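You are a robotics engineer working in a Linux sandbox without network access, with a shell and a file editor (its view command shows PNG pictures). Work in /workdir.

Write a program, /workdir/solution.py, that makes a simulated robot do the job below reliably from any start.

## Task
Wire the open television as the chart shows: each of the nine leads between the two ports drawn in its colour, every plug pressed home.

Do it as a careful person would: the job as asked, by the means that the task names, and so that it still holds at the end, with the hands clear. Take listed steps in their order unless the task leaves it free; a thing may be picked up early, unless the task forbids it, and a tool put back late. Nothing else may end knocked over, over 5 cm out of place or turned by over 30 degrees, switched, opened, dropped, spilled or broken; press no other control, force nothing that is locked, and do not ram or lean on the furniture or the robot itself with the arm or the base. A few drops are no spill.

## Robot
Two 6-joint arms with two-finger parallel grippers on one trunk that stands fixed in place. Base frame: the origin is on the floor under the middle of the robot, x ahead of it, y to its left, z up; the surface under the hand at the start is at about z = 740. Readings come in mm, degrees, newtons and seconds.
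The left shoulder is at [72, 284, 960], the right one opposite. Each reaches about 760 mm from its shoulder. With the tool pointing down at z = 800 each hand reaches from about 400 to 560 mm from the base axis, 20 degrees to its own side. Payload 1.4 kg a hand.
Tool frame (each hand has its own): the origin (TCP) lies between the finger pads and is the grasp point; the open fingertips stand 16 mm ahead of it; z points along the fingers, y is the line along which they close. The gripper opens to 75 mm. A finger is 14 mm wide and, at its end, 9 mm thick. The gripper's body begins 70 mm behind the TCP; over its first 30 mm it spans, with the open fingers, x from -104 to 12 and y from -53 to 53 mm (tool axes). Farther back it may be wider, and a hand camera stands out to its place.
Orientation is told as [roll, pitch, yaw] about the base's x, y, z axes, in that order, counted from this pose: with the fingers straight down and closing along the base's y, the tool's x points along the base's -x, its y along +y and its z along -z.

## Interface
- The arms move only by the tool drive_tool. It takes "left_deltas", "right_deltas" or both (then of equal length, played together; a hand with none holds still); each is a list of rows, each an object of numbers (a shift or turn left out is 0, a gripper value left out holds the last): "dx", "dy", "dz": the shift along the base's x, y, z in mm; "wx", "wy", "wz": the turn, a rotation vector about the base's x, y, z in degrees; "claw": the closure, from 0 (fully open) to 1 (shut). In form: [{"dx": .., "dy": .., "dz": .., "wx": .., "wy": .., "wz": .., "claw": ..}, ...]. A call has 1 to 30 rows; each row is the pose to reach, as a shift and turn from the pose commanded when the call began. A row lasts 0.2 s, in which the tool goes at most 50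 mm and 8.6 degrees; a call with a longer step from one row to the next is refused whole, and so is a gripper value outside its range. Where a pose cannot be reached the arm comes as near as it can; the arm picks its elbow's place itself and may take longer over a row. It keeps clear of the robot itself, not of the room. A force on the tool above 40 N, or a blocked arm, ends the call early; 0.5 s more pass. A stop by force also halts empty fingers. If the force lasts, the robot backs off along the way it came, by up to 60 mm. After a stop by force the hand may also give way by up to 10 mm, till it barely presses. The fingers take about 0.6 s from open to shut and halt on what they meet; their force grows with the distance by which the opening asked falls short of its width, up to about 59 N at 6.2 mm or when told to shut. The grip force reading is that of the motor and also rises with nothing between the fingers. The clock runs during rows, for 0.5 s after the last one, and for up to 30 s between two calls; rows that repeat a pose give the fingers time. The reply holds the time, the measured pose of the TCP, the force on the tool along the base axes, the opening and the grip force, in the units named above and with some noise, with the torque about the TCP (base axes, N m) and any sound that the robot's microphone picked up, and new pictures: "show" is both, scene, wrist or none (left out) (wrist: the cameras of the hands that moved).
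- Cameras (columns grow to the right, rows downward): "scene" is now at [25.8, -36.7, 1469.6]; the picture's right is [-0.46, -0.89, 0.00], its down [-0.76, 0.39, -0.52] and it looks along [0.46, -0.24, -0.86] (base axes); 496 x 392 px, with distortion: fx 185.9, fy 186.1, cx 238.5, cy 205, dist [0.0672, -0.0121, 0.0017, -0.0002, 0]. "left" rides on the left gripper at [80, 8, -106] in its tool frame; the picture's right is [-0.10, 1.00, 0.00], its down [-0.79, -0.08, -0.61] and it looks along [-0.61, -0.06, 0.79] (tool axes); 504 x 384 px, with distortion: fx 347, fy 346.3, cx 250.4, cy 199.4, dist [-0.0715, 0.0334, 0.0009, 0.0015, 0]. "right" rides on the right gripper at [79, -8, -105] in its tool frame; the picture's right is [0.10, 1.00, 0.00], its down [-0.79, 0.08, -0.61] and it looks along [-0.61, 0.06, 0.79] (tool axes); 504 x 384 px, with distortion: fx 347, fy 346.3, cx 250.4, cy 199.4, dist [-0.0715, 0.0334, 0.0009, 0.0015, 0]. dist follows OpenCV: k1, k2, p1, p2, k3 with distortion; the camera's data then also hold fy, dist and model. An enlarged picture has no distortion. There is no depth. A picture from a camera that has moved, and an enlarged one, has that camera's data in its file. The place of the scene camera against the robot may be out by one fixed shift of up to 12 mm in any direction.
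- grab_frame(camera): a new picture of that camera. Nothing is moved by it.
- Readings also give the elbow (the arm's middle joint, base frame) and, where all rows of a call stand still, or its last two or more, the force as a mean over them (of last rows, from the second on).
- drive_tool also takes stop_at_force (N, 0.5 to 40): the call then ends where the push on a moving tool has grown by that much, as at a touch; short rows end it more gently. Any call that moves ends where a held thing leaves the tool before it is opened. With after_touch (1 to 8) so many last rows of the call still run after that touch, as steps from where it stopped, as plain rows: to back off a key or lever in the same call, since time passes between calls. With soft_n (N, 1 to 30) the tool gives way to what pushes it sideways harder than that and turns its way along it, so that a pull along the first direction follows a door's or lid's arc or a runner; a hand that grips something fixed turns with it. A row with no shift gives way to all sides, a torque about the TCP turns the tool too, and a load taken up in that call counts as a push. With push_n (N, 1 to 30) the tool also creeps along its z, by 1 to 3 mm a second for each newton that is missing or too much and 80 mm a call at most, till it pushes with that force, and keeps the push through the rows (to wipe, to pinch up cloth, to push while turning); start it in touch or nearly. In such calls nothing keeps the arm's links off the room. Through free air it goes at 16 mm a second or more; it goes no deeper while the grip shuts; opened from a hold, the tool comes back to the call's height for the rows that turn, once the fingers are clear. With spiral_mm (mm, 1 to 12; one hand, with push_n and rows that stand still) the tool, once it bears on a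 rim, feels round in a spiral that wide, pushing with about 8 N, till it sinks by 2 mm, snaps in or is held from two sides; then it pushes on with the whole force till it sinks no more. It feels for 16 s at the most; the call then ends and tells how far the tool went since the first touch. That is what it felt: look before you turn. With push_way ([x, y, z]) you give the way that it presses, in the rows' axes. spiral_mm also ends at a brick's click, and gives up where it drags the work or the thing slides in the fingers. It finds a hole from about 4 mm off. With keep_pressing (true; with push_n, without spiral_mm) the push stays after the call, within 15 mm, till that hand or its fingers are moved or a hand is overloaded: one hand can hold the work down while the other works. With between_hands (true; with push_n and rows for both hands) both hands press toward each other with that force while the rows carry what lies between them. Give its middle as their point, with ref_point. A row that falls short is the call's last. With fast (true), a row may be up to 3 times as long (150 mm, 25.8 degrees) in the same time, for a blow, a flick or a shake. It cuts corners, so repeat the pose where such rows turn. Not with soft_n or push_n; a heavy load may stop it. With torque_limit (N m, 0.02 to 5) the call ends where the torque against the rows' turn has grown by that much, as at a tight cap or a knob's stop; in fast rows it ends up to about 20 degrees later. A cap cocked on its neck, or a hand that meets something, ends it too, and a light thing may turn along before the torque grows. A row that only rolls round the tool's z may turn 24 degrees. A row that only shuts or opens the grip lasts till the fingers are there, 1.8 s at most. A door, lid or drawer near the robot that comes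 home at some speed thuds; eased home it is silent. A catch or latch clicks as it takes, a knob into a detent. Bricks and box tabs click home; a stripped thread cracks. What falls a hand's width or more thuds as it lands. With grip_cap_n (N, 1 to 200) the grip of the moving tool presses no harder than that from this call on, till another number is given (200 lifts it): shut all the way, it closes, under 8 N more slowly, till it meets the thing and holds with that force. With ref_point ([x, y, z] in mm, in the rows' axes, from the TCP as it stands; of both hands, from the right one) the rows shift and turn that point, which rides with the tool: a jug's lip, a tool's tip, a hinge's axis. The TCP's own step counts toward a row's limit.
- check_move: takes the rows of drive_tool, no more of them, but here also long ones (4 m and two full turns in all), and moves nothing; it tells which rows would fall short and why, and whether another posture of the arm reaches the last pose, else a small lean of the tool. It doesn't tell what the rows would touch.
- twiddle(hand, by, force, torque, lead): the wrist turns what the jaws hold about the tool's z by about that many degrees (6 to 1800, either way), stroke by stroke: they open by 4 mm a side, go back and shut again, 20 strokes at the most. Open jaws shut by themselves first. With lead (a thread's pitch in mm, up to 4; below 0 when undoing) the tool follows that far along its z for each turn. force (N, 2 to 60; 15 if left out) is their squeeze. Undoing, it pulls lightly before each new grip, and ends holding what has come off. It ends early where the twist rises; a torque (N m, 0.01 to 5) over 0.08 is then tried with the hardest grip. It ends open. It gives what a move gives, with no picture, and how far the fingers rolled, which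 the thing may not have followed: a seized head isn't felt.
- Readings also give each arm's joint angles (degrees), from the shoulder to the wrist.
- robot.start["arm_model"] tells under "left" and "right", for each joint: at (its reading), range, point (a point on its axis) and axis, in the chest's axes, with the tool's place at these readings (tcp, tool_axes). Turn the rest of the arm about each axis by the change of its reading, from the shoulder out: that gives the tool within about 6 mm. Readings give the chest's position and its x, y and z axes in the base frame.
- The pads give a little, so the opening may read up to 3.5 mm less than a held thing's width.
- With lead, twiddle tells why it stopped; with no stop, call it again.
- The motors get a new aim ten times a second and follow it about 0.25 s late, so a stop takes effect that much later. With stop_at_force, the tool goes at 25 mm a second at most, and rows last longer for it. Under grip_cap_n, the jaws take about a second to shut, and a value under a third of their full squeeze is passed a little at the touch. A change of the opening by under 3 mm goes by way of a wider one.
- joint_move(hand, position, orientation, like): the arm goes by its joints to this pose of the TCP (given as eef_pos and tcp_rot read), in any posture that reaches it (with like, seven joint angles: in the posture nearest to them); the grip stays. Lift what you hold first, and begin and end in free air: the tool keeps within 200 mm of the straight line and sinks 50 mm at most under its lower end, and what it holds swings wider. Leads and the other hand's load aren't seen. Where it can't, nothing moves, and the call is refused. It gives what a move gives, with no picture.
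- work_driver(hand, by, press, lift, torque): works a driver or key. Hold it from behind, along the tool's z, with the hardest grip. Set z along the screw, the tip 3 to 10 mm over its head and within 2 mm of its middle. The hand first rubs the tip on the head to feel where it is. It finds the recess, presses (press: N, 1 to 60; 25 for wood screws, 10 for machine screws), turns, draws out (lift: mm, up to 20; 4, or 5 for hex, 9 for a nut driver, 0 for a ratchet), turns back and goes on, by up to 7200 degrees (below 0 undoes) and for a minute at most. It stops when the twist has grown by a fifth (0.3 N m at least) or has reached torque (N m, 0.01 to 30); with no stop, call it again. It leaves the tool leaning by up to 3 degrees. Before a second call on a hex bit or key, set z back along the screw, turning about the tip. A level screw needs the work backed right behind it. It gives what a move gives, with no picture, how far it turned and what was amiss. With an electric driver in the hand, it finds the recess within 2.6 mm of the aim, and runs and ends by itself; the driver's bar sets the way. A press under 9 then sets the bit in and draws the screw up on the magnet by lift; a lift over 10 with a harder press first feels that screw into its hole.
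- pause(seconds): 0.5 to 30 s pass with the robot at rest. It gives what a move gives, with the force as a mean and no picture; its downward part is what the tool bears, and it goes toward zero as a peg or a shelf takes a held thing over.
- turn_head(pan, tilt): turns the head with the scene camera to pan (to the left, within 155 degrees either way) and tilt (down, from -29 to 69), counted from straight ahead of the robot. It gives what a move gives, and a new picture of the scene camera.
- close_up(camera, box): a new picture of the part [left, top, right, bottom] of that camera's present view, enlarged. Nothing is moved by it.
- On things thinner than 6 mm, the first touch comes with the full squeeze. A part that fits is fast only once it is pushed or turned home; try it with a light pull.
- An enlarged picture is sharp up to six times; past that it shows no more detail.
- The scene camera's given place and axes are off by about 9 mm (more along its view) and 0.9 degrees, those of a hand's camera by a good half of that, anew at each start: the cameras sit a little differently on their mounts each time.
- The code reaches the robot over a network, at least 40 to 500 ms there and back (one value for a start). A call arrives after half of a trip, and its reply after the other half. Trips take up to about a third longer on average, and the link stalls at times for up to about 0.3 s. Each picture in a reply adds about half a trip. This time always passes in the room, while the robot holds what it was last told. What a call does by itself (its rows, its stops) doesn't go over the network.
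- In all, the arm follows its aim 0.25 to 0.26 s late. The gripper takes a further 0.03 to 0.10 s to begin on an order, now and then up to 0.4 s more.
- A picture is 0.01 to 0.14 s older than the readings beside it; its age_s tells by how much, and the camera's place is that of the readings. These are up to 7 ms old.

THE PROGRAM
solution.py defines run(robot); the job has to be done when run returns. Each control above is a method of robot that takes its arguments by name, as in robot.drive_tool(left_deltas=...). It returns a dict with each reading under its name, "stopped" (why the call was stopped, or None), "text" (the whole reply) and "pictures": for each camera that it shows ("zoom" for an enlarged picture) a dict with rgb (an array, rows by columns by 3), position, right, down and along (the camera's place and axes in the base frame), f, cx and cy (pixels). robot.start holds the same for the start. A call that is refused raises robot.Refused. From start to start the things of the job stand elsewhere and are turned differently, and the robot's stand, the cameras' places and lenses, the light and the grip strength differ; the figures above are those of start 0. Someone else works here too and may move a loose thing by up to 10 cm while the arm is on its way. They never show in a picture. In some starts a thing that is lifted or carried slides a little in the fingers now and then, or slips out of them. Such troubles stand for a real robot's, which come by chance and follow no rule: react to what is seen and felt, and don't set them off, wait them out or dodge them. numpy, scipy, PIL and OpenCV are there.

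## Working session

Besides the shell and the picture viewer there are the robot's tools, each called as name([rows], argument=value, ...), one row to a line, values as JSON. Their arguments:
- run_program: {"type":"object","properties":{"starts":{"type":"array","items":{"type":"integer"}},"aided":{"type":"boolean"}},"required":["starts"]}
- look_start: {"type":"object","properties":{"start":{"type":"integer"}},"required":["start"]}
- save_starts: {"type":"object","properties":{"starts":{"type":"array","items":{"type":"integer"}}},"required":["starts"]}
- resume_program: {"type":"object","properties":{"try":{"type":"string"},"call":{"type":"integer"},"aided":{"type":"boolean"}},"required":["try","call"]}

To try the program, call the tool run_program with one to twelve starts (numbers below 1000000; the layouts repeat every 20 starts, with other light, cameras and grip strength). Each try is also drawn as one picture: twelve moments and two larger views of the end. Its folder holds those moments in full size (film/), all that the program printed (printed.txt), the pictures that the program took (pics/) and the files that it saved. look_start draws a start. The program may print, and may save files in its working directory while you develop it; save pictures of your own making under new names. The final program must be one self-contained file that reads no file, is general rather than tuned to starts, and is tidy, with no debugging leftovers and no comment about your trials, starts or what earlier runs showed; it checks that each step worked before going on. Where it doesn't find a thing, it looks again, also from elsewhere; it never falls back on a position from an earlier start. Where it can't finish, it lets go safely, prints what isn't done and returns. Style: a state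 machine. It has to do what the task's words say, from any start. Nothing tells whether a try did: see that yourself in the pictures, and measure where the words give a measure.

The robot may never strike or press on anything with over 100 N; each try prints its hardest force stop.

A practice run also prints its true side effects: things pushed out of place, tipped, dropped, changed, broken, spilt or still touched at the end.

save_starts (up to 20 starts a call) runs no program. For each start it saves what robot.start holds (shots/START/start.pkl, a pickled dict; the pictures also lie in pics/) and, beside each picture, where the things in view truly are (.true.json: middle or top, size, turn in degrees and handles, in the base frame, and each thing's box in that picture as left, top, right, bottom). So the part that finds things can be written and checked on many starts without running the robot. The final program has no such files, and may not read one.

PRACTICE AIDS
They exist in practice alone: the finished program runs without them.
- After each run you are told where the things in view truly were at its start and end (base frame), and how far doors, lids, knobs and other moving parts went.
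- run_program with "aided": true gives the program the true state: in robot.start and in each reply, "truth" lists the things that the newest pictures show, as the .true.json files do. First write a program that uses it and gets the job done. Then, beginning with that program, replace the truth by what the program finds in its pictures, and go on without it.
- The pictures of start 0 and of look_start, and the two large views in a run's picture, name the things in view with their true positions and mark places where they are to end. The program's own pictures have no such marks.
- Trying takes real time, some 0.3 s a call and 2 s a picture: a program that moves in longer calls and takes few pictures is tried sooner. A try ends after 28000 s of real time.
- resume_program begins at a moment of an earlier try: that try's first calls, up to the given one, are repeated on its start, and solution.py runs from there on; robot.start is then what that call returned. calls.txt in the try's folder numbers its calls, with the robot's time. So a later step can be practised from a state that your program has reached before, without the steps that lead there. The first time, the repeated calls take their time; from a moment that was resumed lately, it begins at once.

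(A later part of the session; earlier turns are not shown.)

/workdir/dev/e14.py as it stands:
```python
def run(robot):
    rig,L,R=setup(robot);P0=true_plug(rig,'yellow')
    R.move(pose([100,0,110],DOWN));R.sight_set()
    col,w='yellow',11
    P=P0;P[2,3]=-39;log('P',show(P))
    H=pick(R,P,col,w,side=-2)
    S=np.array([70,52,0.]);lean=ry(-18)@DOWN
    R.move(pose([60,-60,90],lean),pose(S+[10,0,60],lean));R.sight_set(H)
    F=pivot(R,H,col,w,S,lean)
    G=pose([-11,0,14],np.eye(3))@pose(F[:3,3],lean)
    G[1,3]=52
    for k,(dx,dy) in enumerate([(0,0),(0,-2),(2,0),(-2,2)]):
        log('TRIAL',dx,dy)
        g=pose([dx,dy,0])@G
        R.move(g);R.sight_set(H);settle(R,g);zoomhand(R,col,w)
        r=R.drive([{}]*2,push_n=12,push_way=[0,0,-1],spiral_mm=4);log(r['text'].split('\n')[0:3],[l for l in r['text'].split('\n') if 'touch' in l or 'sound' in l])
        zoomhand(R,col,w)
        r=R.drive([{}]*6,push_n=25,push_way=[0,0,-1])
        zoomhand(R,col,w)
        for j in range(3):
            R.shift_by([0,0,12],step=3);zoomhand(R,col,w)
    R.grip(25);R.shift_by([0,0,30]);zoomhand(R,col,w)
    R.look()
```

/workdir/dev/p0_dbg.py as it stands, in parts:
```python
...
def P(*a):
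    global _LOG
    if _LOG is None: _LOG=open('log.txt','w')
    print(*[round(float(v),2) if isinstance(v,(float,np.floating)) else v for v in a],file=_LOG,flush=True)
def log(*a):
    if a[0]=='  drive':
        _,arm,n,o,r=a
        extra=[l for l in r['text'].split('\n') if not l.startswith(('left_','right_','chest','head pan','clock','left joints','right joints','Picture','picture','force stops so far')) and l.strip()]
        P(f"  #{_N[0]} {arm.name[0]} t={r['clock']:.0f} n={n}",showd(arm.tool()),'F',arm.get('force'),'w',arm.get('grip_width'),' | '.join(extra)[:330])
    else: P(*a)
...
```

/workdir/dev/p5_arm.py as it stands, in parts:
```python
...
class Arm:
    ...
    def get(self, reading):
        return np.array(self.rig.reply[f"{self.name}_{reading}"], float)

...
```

View /workdir/dev/a.png

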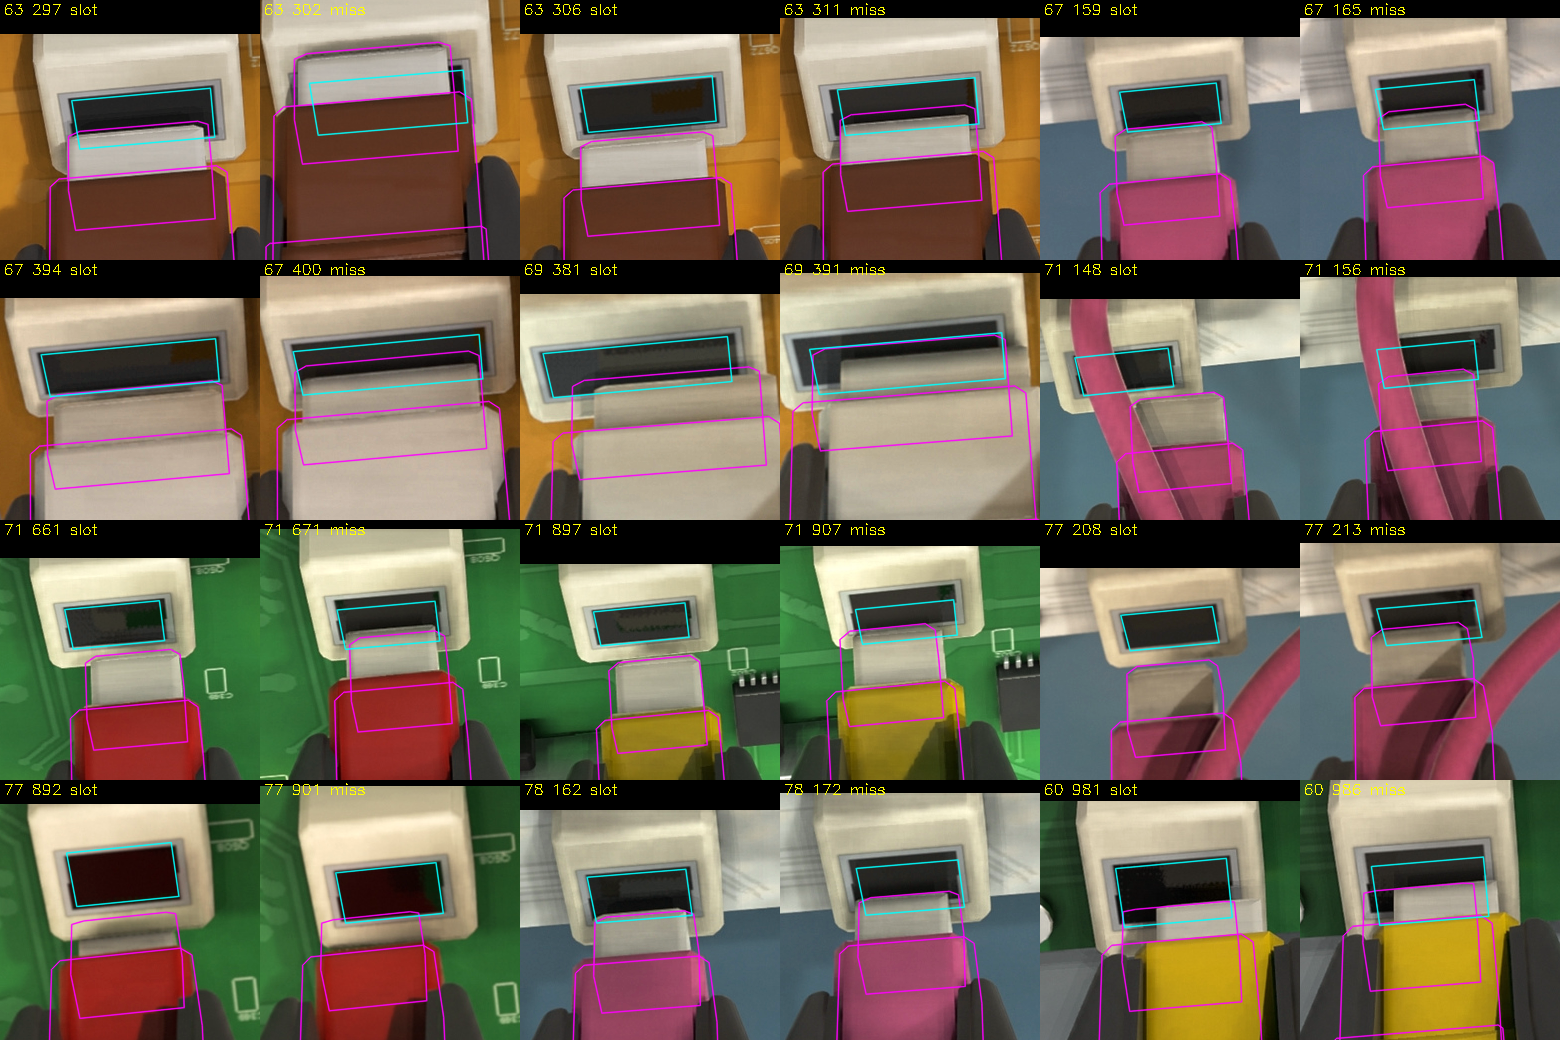

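```bash
cd /workdir/dev; seg(){ awk -v a=$2 -v b=$3 '/^  #/{split($1,x,"#");n=x[2]+0} n>=a&&n<=b' ../runs/052_start$1/log.txt | grep -E '^   (land|press|MISS)|^  (held|slot)|^SEATED' | sed -E 's/moved.* sh/sh/; s/tilt.*//; s/\[ +/[/g; s/ +\]/]/g; s/([0-9]\.[0-9])[0-9]+/\1/g' | tr -s ' ' | tr '\n' ';'; echo; echo; }; seg 63 295 328; seg 67 157 183;  seg 78 160 192; seg 77 206 232; awk '/^  #/{split($1,x,"#");n=x[2]+0} n>=305&&n<=313' ../runs/052_start63/log.txt | grep '  #' | cut -c1-120; grep -n spiral e26.py e14.py | cut -c1-250
```

```text
 held 297 a 15.7 grip [0.5 0.1 13.1] sh 0.5 ; slot 297 [0.7 1.1 0.6] sh 1.0; land [0.3 -0.5 0.5]; press 3 -2.9 3; press 14.0 -4.5 3; press 2 -2.8 3; MISS touched -2.9 now [-4.5 -0.7 0.1]; held 304 a 18.0 grip [2.4 0.5 9.3] sh 0.5 ; held 306 a 18.2 grip [2.4 0.5 9.3] sh 0.5 ; slot 306 [-0.3 0. -0.3] sh 0.6; land [0.9 0.2 1.4]; press 3 0.1 3; press 14.0 -1.1 3; press 2 0.2 3; MISS touched 0.1 now [1.7 -0.1 0.1]; held 313 a 20.7 grip [2.4 0.6 9.5] sh 0.3 ; held 313 a 20.7 grip [2.5 0.6 9.4] sh 0.3 ; held 315 a 20.7 grip [2.3 0.6 9.2] sh 0.4 ; slot 315 [0.5 0.1 0.5] sh 1.0; land [0.6 -0. 1.]; press 3 -0.1 3; press 14.0 -1.6 3; press 2 0.0 3; MISS touched -0.1 now [2.2 0.1 0.2]; held 322 a 17.7 grip [2.6 1.2 9.] sh 0.6 ; held 324 a 17.7 grip [2.6 0.6 9.] sh 0.4 ; slot 324 [0. -0.1 0.] sh 1.0; land [-0.9 -0.1 0.8]; press 3 -1.0 3; press 14.0 -7.6 4;SEATED brown 7;

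 held 159 a 24.0 grip [2.4 0. 8.3] sh 0.7 ; slot 159 [0.1 0.2 0.1] sh 1.0; land [0.8 0.1 1.6]; press 3 -0.1 1; press 14.0 -2.5 1; press 22 -5.6 1; press 2 0.3 1; MISS touched -0.1 now [1.2 -0.1 0.5]; held 167 a 24.3 grip [2.5 0.1 8.] sh 0.5 ; held 167 a 24.0 grip [2.6 0.1 8.] sh 0.5 ; held 169 a 24.0 grip [2.5 0.1 8.] sh 0.6 ; slot 169 [-0.2 0.1 -0.3] sh 0.7; land [0.9 0.4 1.9]; land [0.7 0.1 1.9]; press 3 0.5 1; press 14.0 -2.1 1; press 22 -5.1 1; press 2 0.5 1; MISS touched 0.5 now [3.1 -0.7 -0.]; held 179 a 25.1 grip [2.1 0.2 8.8] sh 0.6 ; held 182 a 25.0 grip [2. 0.2 8.8] sh 0.7 ; slot 182 [0.3 -0.2 0.4] sh 1.0; land [-0.9 -0.3 0.4];

 held 162 a 18.1 grip [2.3 0.4 7.8] sh 0.6 ; slot 162 [0.3 -0.9 0.4] sh 1.0; land [-1.4 0.6 0.5]; land [-1.3 0.6 0.7]; land [2.2 0.4 1.2]; press 3 -0.3 1; press 14.0 -2.7 1; press 22 -5.7 1; press 2 0.0 1; MISS touched -0.3 now [1.8 -0.1 0.4]; held 174 a 18.6 grip [2.5 0.3 7.6] sh 0.7 ; held 177 a 18.7 grip [2.7 0.3 7.6] sh 0.5 ; slot 177 [0. 0. -0.] sh 1.0; land [1.1 -0.2 1.5]; land [0.7 -0.3 1.3]; press 3 -0.1 1; press 14.0 -2.6 1; press 22 -5.6 1; press 2 0.1 1; MISS touched -0.1 now [2.1 -1.7 0.3]; held 187 a 18.9 grip [2.6 0.2 7.3] sh 0.6 ; held 190 a 18.8 grip [2.5 0.3 7.3] sh 0.5 ; slot 190 [0. -0.1 0.1] sh 1.0; land [-0.4 0.5 1.2]; press 3 -1.0 1;

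 held 208 a 27.1 grip [0.2 0.4 14.9] sh 0.5 ; slot 208 [0.1 0. 0.1] sh 0.6; land [0.8 -0.1 0.9]; press 3 -0.4 1; press 14.0 -2.1 1; press 2 -0.1 1; MISS touched -0.4 now [1.3 -0.9 0.3]; held 215 a 29.3 grip [0.7 0.5 14.3] sh 0.5 ; held 218 a 29.3 grip [0.6 0.5 14.2] sh 0.5 ; slot 218 [-0.2 -0.5 -0.2] sh 0.6; land [1.1 -0.4 1.1]; land [0.8 -0.1 1.2]; press 3 -0.2 1; press 14.0 -2.2 1; press 2 0.1 1; MISS touched -0.2 now [2.4 -1.6 0.4]; held 227 a 30.8 grip [0.8 0.6 13.7] sh 0.5 ; held 230 a 30.8 grip [0.8 0.6 13.7] sh 0.5 ; slot 230 [-0.2 0.3 -0.3] sh 0.7; land [-0.8 0.3 1.8]; press 3 -0.2 1;

  #305 l t=672 n=11 [ 69.7 283.2  32.    0.1 -18.2  -0. ] F [ 1.3  0.1 -0.4] w 12.6 
  #307 l t=675 n=12 [ 70.2 283.8  28.4  -0.1 -18.3   0.2] F [ 1.3 -0.5  0.9] w 12.6 
  #308 l t=677 n=4 [ 70.1 283.4  27.8  -0.1 -18.3   0.1] F [0.7 0.2 5.3] w 12.6 
  #309 l t=679 n=7 [ 69.3 283.6  26.5  -0.  -18.1  -0. ] F [-2.2 -0.6 19.6] w 12.6 
  #310 l t=680 n=3 [ 70.8 283.4  27.9  -0.  -18.4  -0. ] F [-0.8  0.4  4. ] w 12.6 
  #312 l t=682 n=2 [ 67.9 283.5  34.8  -0.1 -17.8   0.2] F [ 3.7 -0.2  0.3] w 12.6 
e26.py:69:        t=A.follow([A.aim]*3,push_n=12,spiral_mm=4,push_way=[0,0,-1]);A.aim=A.read();A.sight_set(H,near=True)
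e26.py:70:        log('spiral',tip_of(A,H)-S,'snap' in t,trl(A.rig,col));stash(A,A.look(S+lattice([-14,14],[-15,15],[0,16])),'spiral',col,w,A.tool()@H,sock=sock)
e14.py:16:        r=R.drive([{}]*2,push_n=12,push_way=[0,0,-1],spiral_mm=4);log(r['text'].split('\n')[0:3],[l for l in r['text'].split('\n') if 'touch' in l or 'sound' in l])
```

```bash
cd /workdir/dev; cat > ms2.py <<'EOF'
import glob,re,sys,numpy as np
np.set_printoptions(precision=1,suppress=True,linewidth=170)
rows=[]
for run in sys.argv[1:]:
  for d in sorted(glob.glob(f'/workdir/runs/{run}_start*')):
    prev=st=None;k=0;cur=None
    for l in open(d+'/log.txt'):
        b=l.strip()
        if b.startswith('STATE'): prev=st;st=b.split()[1];k=0;col=b.split()[2]
        if st!='insert': continue
        m=re.match(r'held (\d+) a (\S+)',b)
        if m: a=float(m[2])
        if b.startswith('land'): ld=[float(v) for v in b[5:].strip('[]').split()];P={}
        if b.startswith('press'): w=b.split();P[int(float(w[1]))]=float(w[2])
        if b.startswith(('MISS','SEATED')):
            rows.append([b[0]=='S',k,prev!='carry',a,*ld,P.get(3),P.get(14),P.get(22,np.nan),col=='white']);k+=1
R=np.array(rows,float);pc=lambda x:np.nanpercentile(x,[2,10,25,50,75,90,98])
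ok=R[:,0]>0
print('ok n',ok.sum(),'touched',pc(R[ok,7]),'landz',pc(R[ok,6]),'landx',pc(R[ok,4]),'sink14',pc(R[ok,8]-R[ok,7]),'need22',np.isfinite(R[ok,9]).sum(), 'their sink',np.sort((R[:,8]-R[:,7])[ok&np.isfinite(R[:,9])]))
print('miss sink14',pc(R[~ok,8]-R[~ok,7]))
edges=[-20,-4,-3,-2.5,-2,-1.5,-1,-.5,0,.5,1,9]
for name,sel in (('first try, first plug',(R[:,1]==0)&(R[:,2]==0)),('first try, 2nd plug',(R[:,1]==0)&(R[:,2]==1)),('second try',R[:,1]==1)):
    print(name,' '.join(f"{a}:{(ok&sel&(R[:,7]>=a)&(R[:,7]<b)).sum()}/{(sel&(R[:,7]>=a)&(R[:,7]<b)).sum()}" for a,b in zip(edges,edges[1:])))
edges=[-20,0,8,14,20,26,50];sel=R[:,1]<2
print('alpha',' '.join(f"{a}:{(ok&sel&(R[:,3]>=a)&(R[:,3]<b)).sum()}/{(sel&(R[:,3]>=a)&(R[:,3]<b)).sum()}" for a,b in zip(edges,edges[1:])))
EOF
python ms2.py 052 051; python ms2.py 046
```

```text
ok n 136 touched [-3.2 -2.8 -2.4 -1.7 -1.1 -0.3  0.5] landz [-0.2  0.   0.4  0.7  1.2  1.7  2.9] landx [-1.5 -0.9 -0.5  0.1  0.4  0.9  1.4] sink14 [-9.8 -9.1 -8.5 -7.7 -7.  -6.5 -4.1] need22 2 their sink [-4.  -2.2]
miss sink14 [-10.3  -4.5  -2.9  -2.1  -1.6  -1.2  -0.8]
first try, first plug -20:0/5 -4:4/8 -3:9/11 -2.5:11/12 -2:15/17 -1.5:10/10 -1:1/1 -0.5:1/1 0:2/3 0.5:0/2 1:1/3
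first try, 2nd plug -20:1/5 -4:6/12 -3:6/15 -2.5:11/16 -2:7/8 -1.5:7/8 -1:0/0 -0.5:3/3 0:0/1 0.5:0/0 1:0/2
second try -20:0/4 -4:0/1 -3:0/0 -2.5:6/8 -2:1/1 -1.5:9/9 -1:9/9 -0.5:3/8 0:1/5 0.5:0/0 1:1/2
alpha -20:11/15 0:11/14 8:26/34 14:32/48 20:33/55 26:10/21
ok n 101 touched [-3.4 -2.9 -2.4 -1.9 -1.4 -0.8 -0.1] landz [-0.5  0.   0.3  0.6  1.   1.4  1.8] landx [-1.3 -0.8 -0.4  0.1  0.5  0.9  1.1] sink14 [-9.6 -9.1 -8.4 -8.  -7.2 -6.9 -6.2] need22 1 their sink [-3.5]
miss sink14 [-4.7 -3.4 -3.  -2.5 -2.2 -1.6 -1.2]
first try, first plug -20:0/5 -4:4/11 -3:6/7 -2.5:15/16 -2:10/11 -1.5:3/4 -1:1/1 -0.5:2/2 0:2/3 0.5:0/1 1:0/2
first try, 2nd plug -20:0/0 -4:5/13 -3:5/9 -2.5:9/9 -2:3/3 -1.5:6/6 -1:0/0 -0.5:0/1 0:0/2 0.5:0/1 1:0/0
second try -20:0/1 -4:0/0 -3:1/2 -2.5:2/3 -2:6/6 -1.5:9/9 -1:5/6 -0.5:1/6 0:0/2 0.5:0/0 1:0/0
alpha -20:1/3 0:11/15 8:26/38 14:37/52 20:19/32 26:1/2
```

```bash
cd /workdir/dev; ls; wc -l p*.py; cat mk.sh; cat e33.py
```

```text
a.png
all.py
ap.py
b.png
ba0.pkl
ba0.py
ba1.pkl
ba1.py
boxes.py
boxes.txt
c1.py
clut.py
dm.py
dv.py
e1.py
e10.py
e11.py
e12.py
e13.py
e14.py
e15.py
e16.py
e17.py
e18.py
e19.py
e2.py
e20.py
e21.py
e22.py
e22lib.py
e23.py
e24.py
e25.py
e26.py
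e27.py
e28.py
e29.py
e3.py
e30.py
e31.py
e32.py
e33.py
e4.py
e5.py
e6.py
e7.py
e8.py
e9.py
ecommon.py
el2.py
elas.py
etools.py
ev.py
ev2.py
fake.py
ff.py
fill.py
fing.py
fing2.py
fitrect.py
g.py
hd.py
held.py
held2.py
ho.py
ho2.py
hplan.py
kin0.py
lay.py
layouts.pkl
lg.sh
lib.py
m.py
m0.png
m12.png
m18.png
m6.png
mk.sh
mont.py
ms.py
ms2.py
mt.py
mv.py
np3.py
old1
old2
old3
old4
old5
old_p3.py
ortho.py
ov.py
p0_dbg.py
p1_geom.py
p2_tv.py
p3_plug.py
p4_hand.py
p5_arm.py
p6_work.py
p7_job.py
p8_dbg.py
pd.py
plate.pkl
plate.py
plate2.py
plot.py
pops.py
reach.py
reach2.py
reg.pkl
reg.py
sets040.pkl
sg.py
sh.py
shape.py
sm.py
st.py
t.py
t1.py
t2.py
t3.py
t4.py
t5.py
t6.py
top.py
v.sh
x1.py
x2.py
zv.py
   50 p0_dbg.py
  276 p1_geom.py
  138 p2_tv.py
  254 p3_plug.py
  102 p4_hand.py
  237 p5_arm.py
  379 p6_work.py
  352 p7_job.py
    6 p8_dbg.py
   31 pd.py
   16 plate.py
   18 plate2.py
   12 plot.py
   16 pops.py
 1887 total
#!/bin/bash
cd /workdir/dev; cat p[0-8]_*.py "$@" > ../solution.py; python -c "import ast;ast.parse(open('../solution.py').read())"
_call2=Rig.call
def call2(self,control,**k):
    if self.reply['clock']>1950: print('time cap');raise KeyboardInterrupt
    return _call2(self,control,**k)
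Rig.call=call2
def run(robot):
    job=Job(robot)
    try:
        job.run()
    except KeyboardInterrupt: pass
_draw=Job.draw_tray
def draw_tray(job):
    if abs(heading(job.rig.base[:3,0]))<25: return _draw(job)
    arm=job.left;T0=inv(job.rig.base)
    G=pose([118,72,8],rz(0)@DOWN)
    arm.move(arm.eased(lifted(G,170)),opening=60);arm.sight_set();arm.settle(lifted(G,40),2,1,opening=0);arm.sight_set(True);arm.shake_to(G,5)
    for d in (60,110,160):
        try: arm.move(pose([0,-d,0])@G,pace=6)
        except Setback as e: print(e)
        print(d,arm.tool()[:3,3].round(),arm.get('force'))
    arm.move(pose(arm.tool()[:3,3]+[0,15,0],DOWN),pose(arm.tool()[:3,3]+[0,15,120],DOWN),pace=10)
    for _ in job.views(): print(show(T0),show(inv(job.rig.base)));break
    raise KeyboardInterrupt
Job.draw_tray=draw_tray
```

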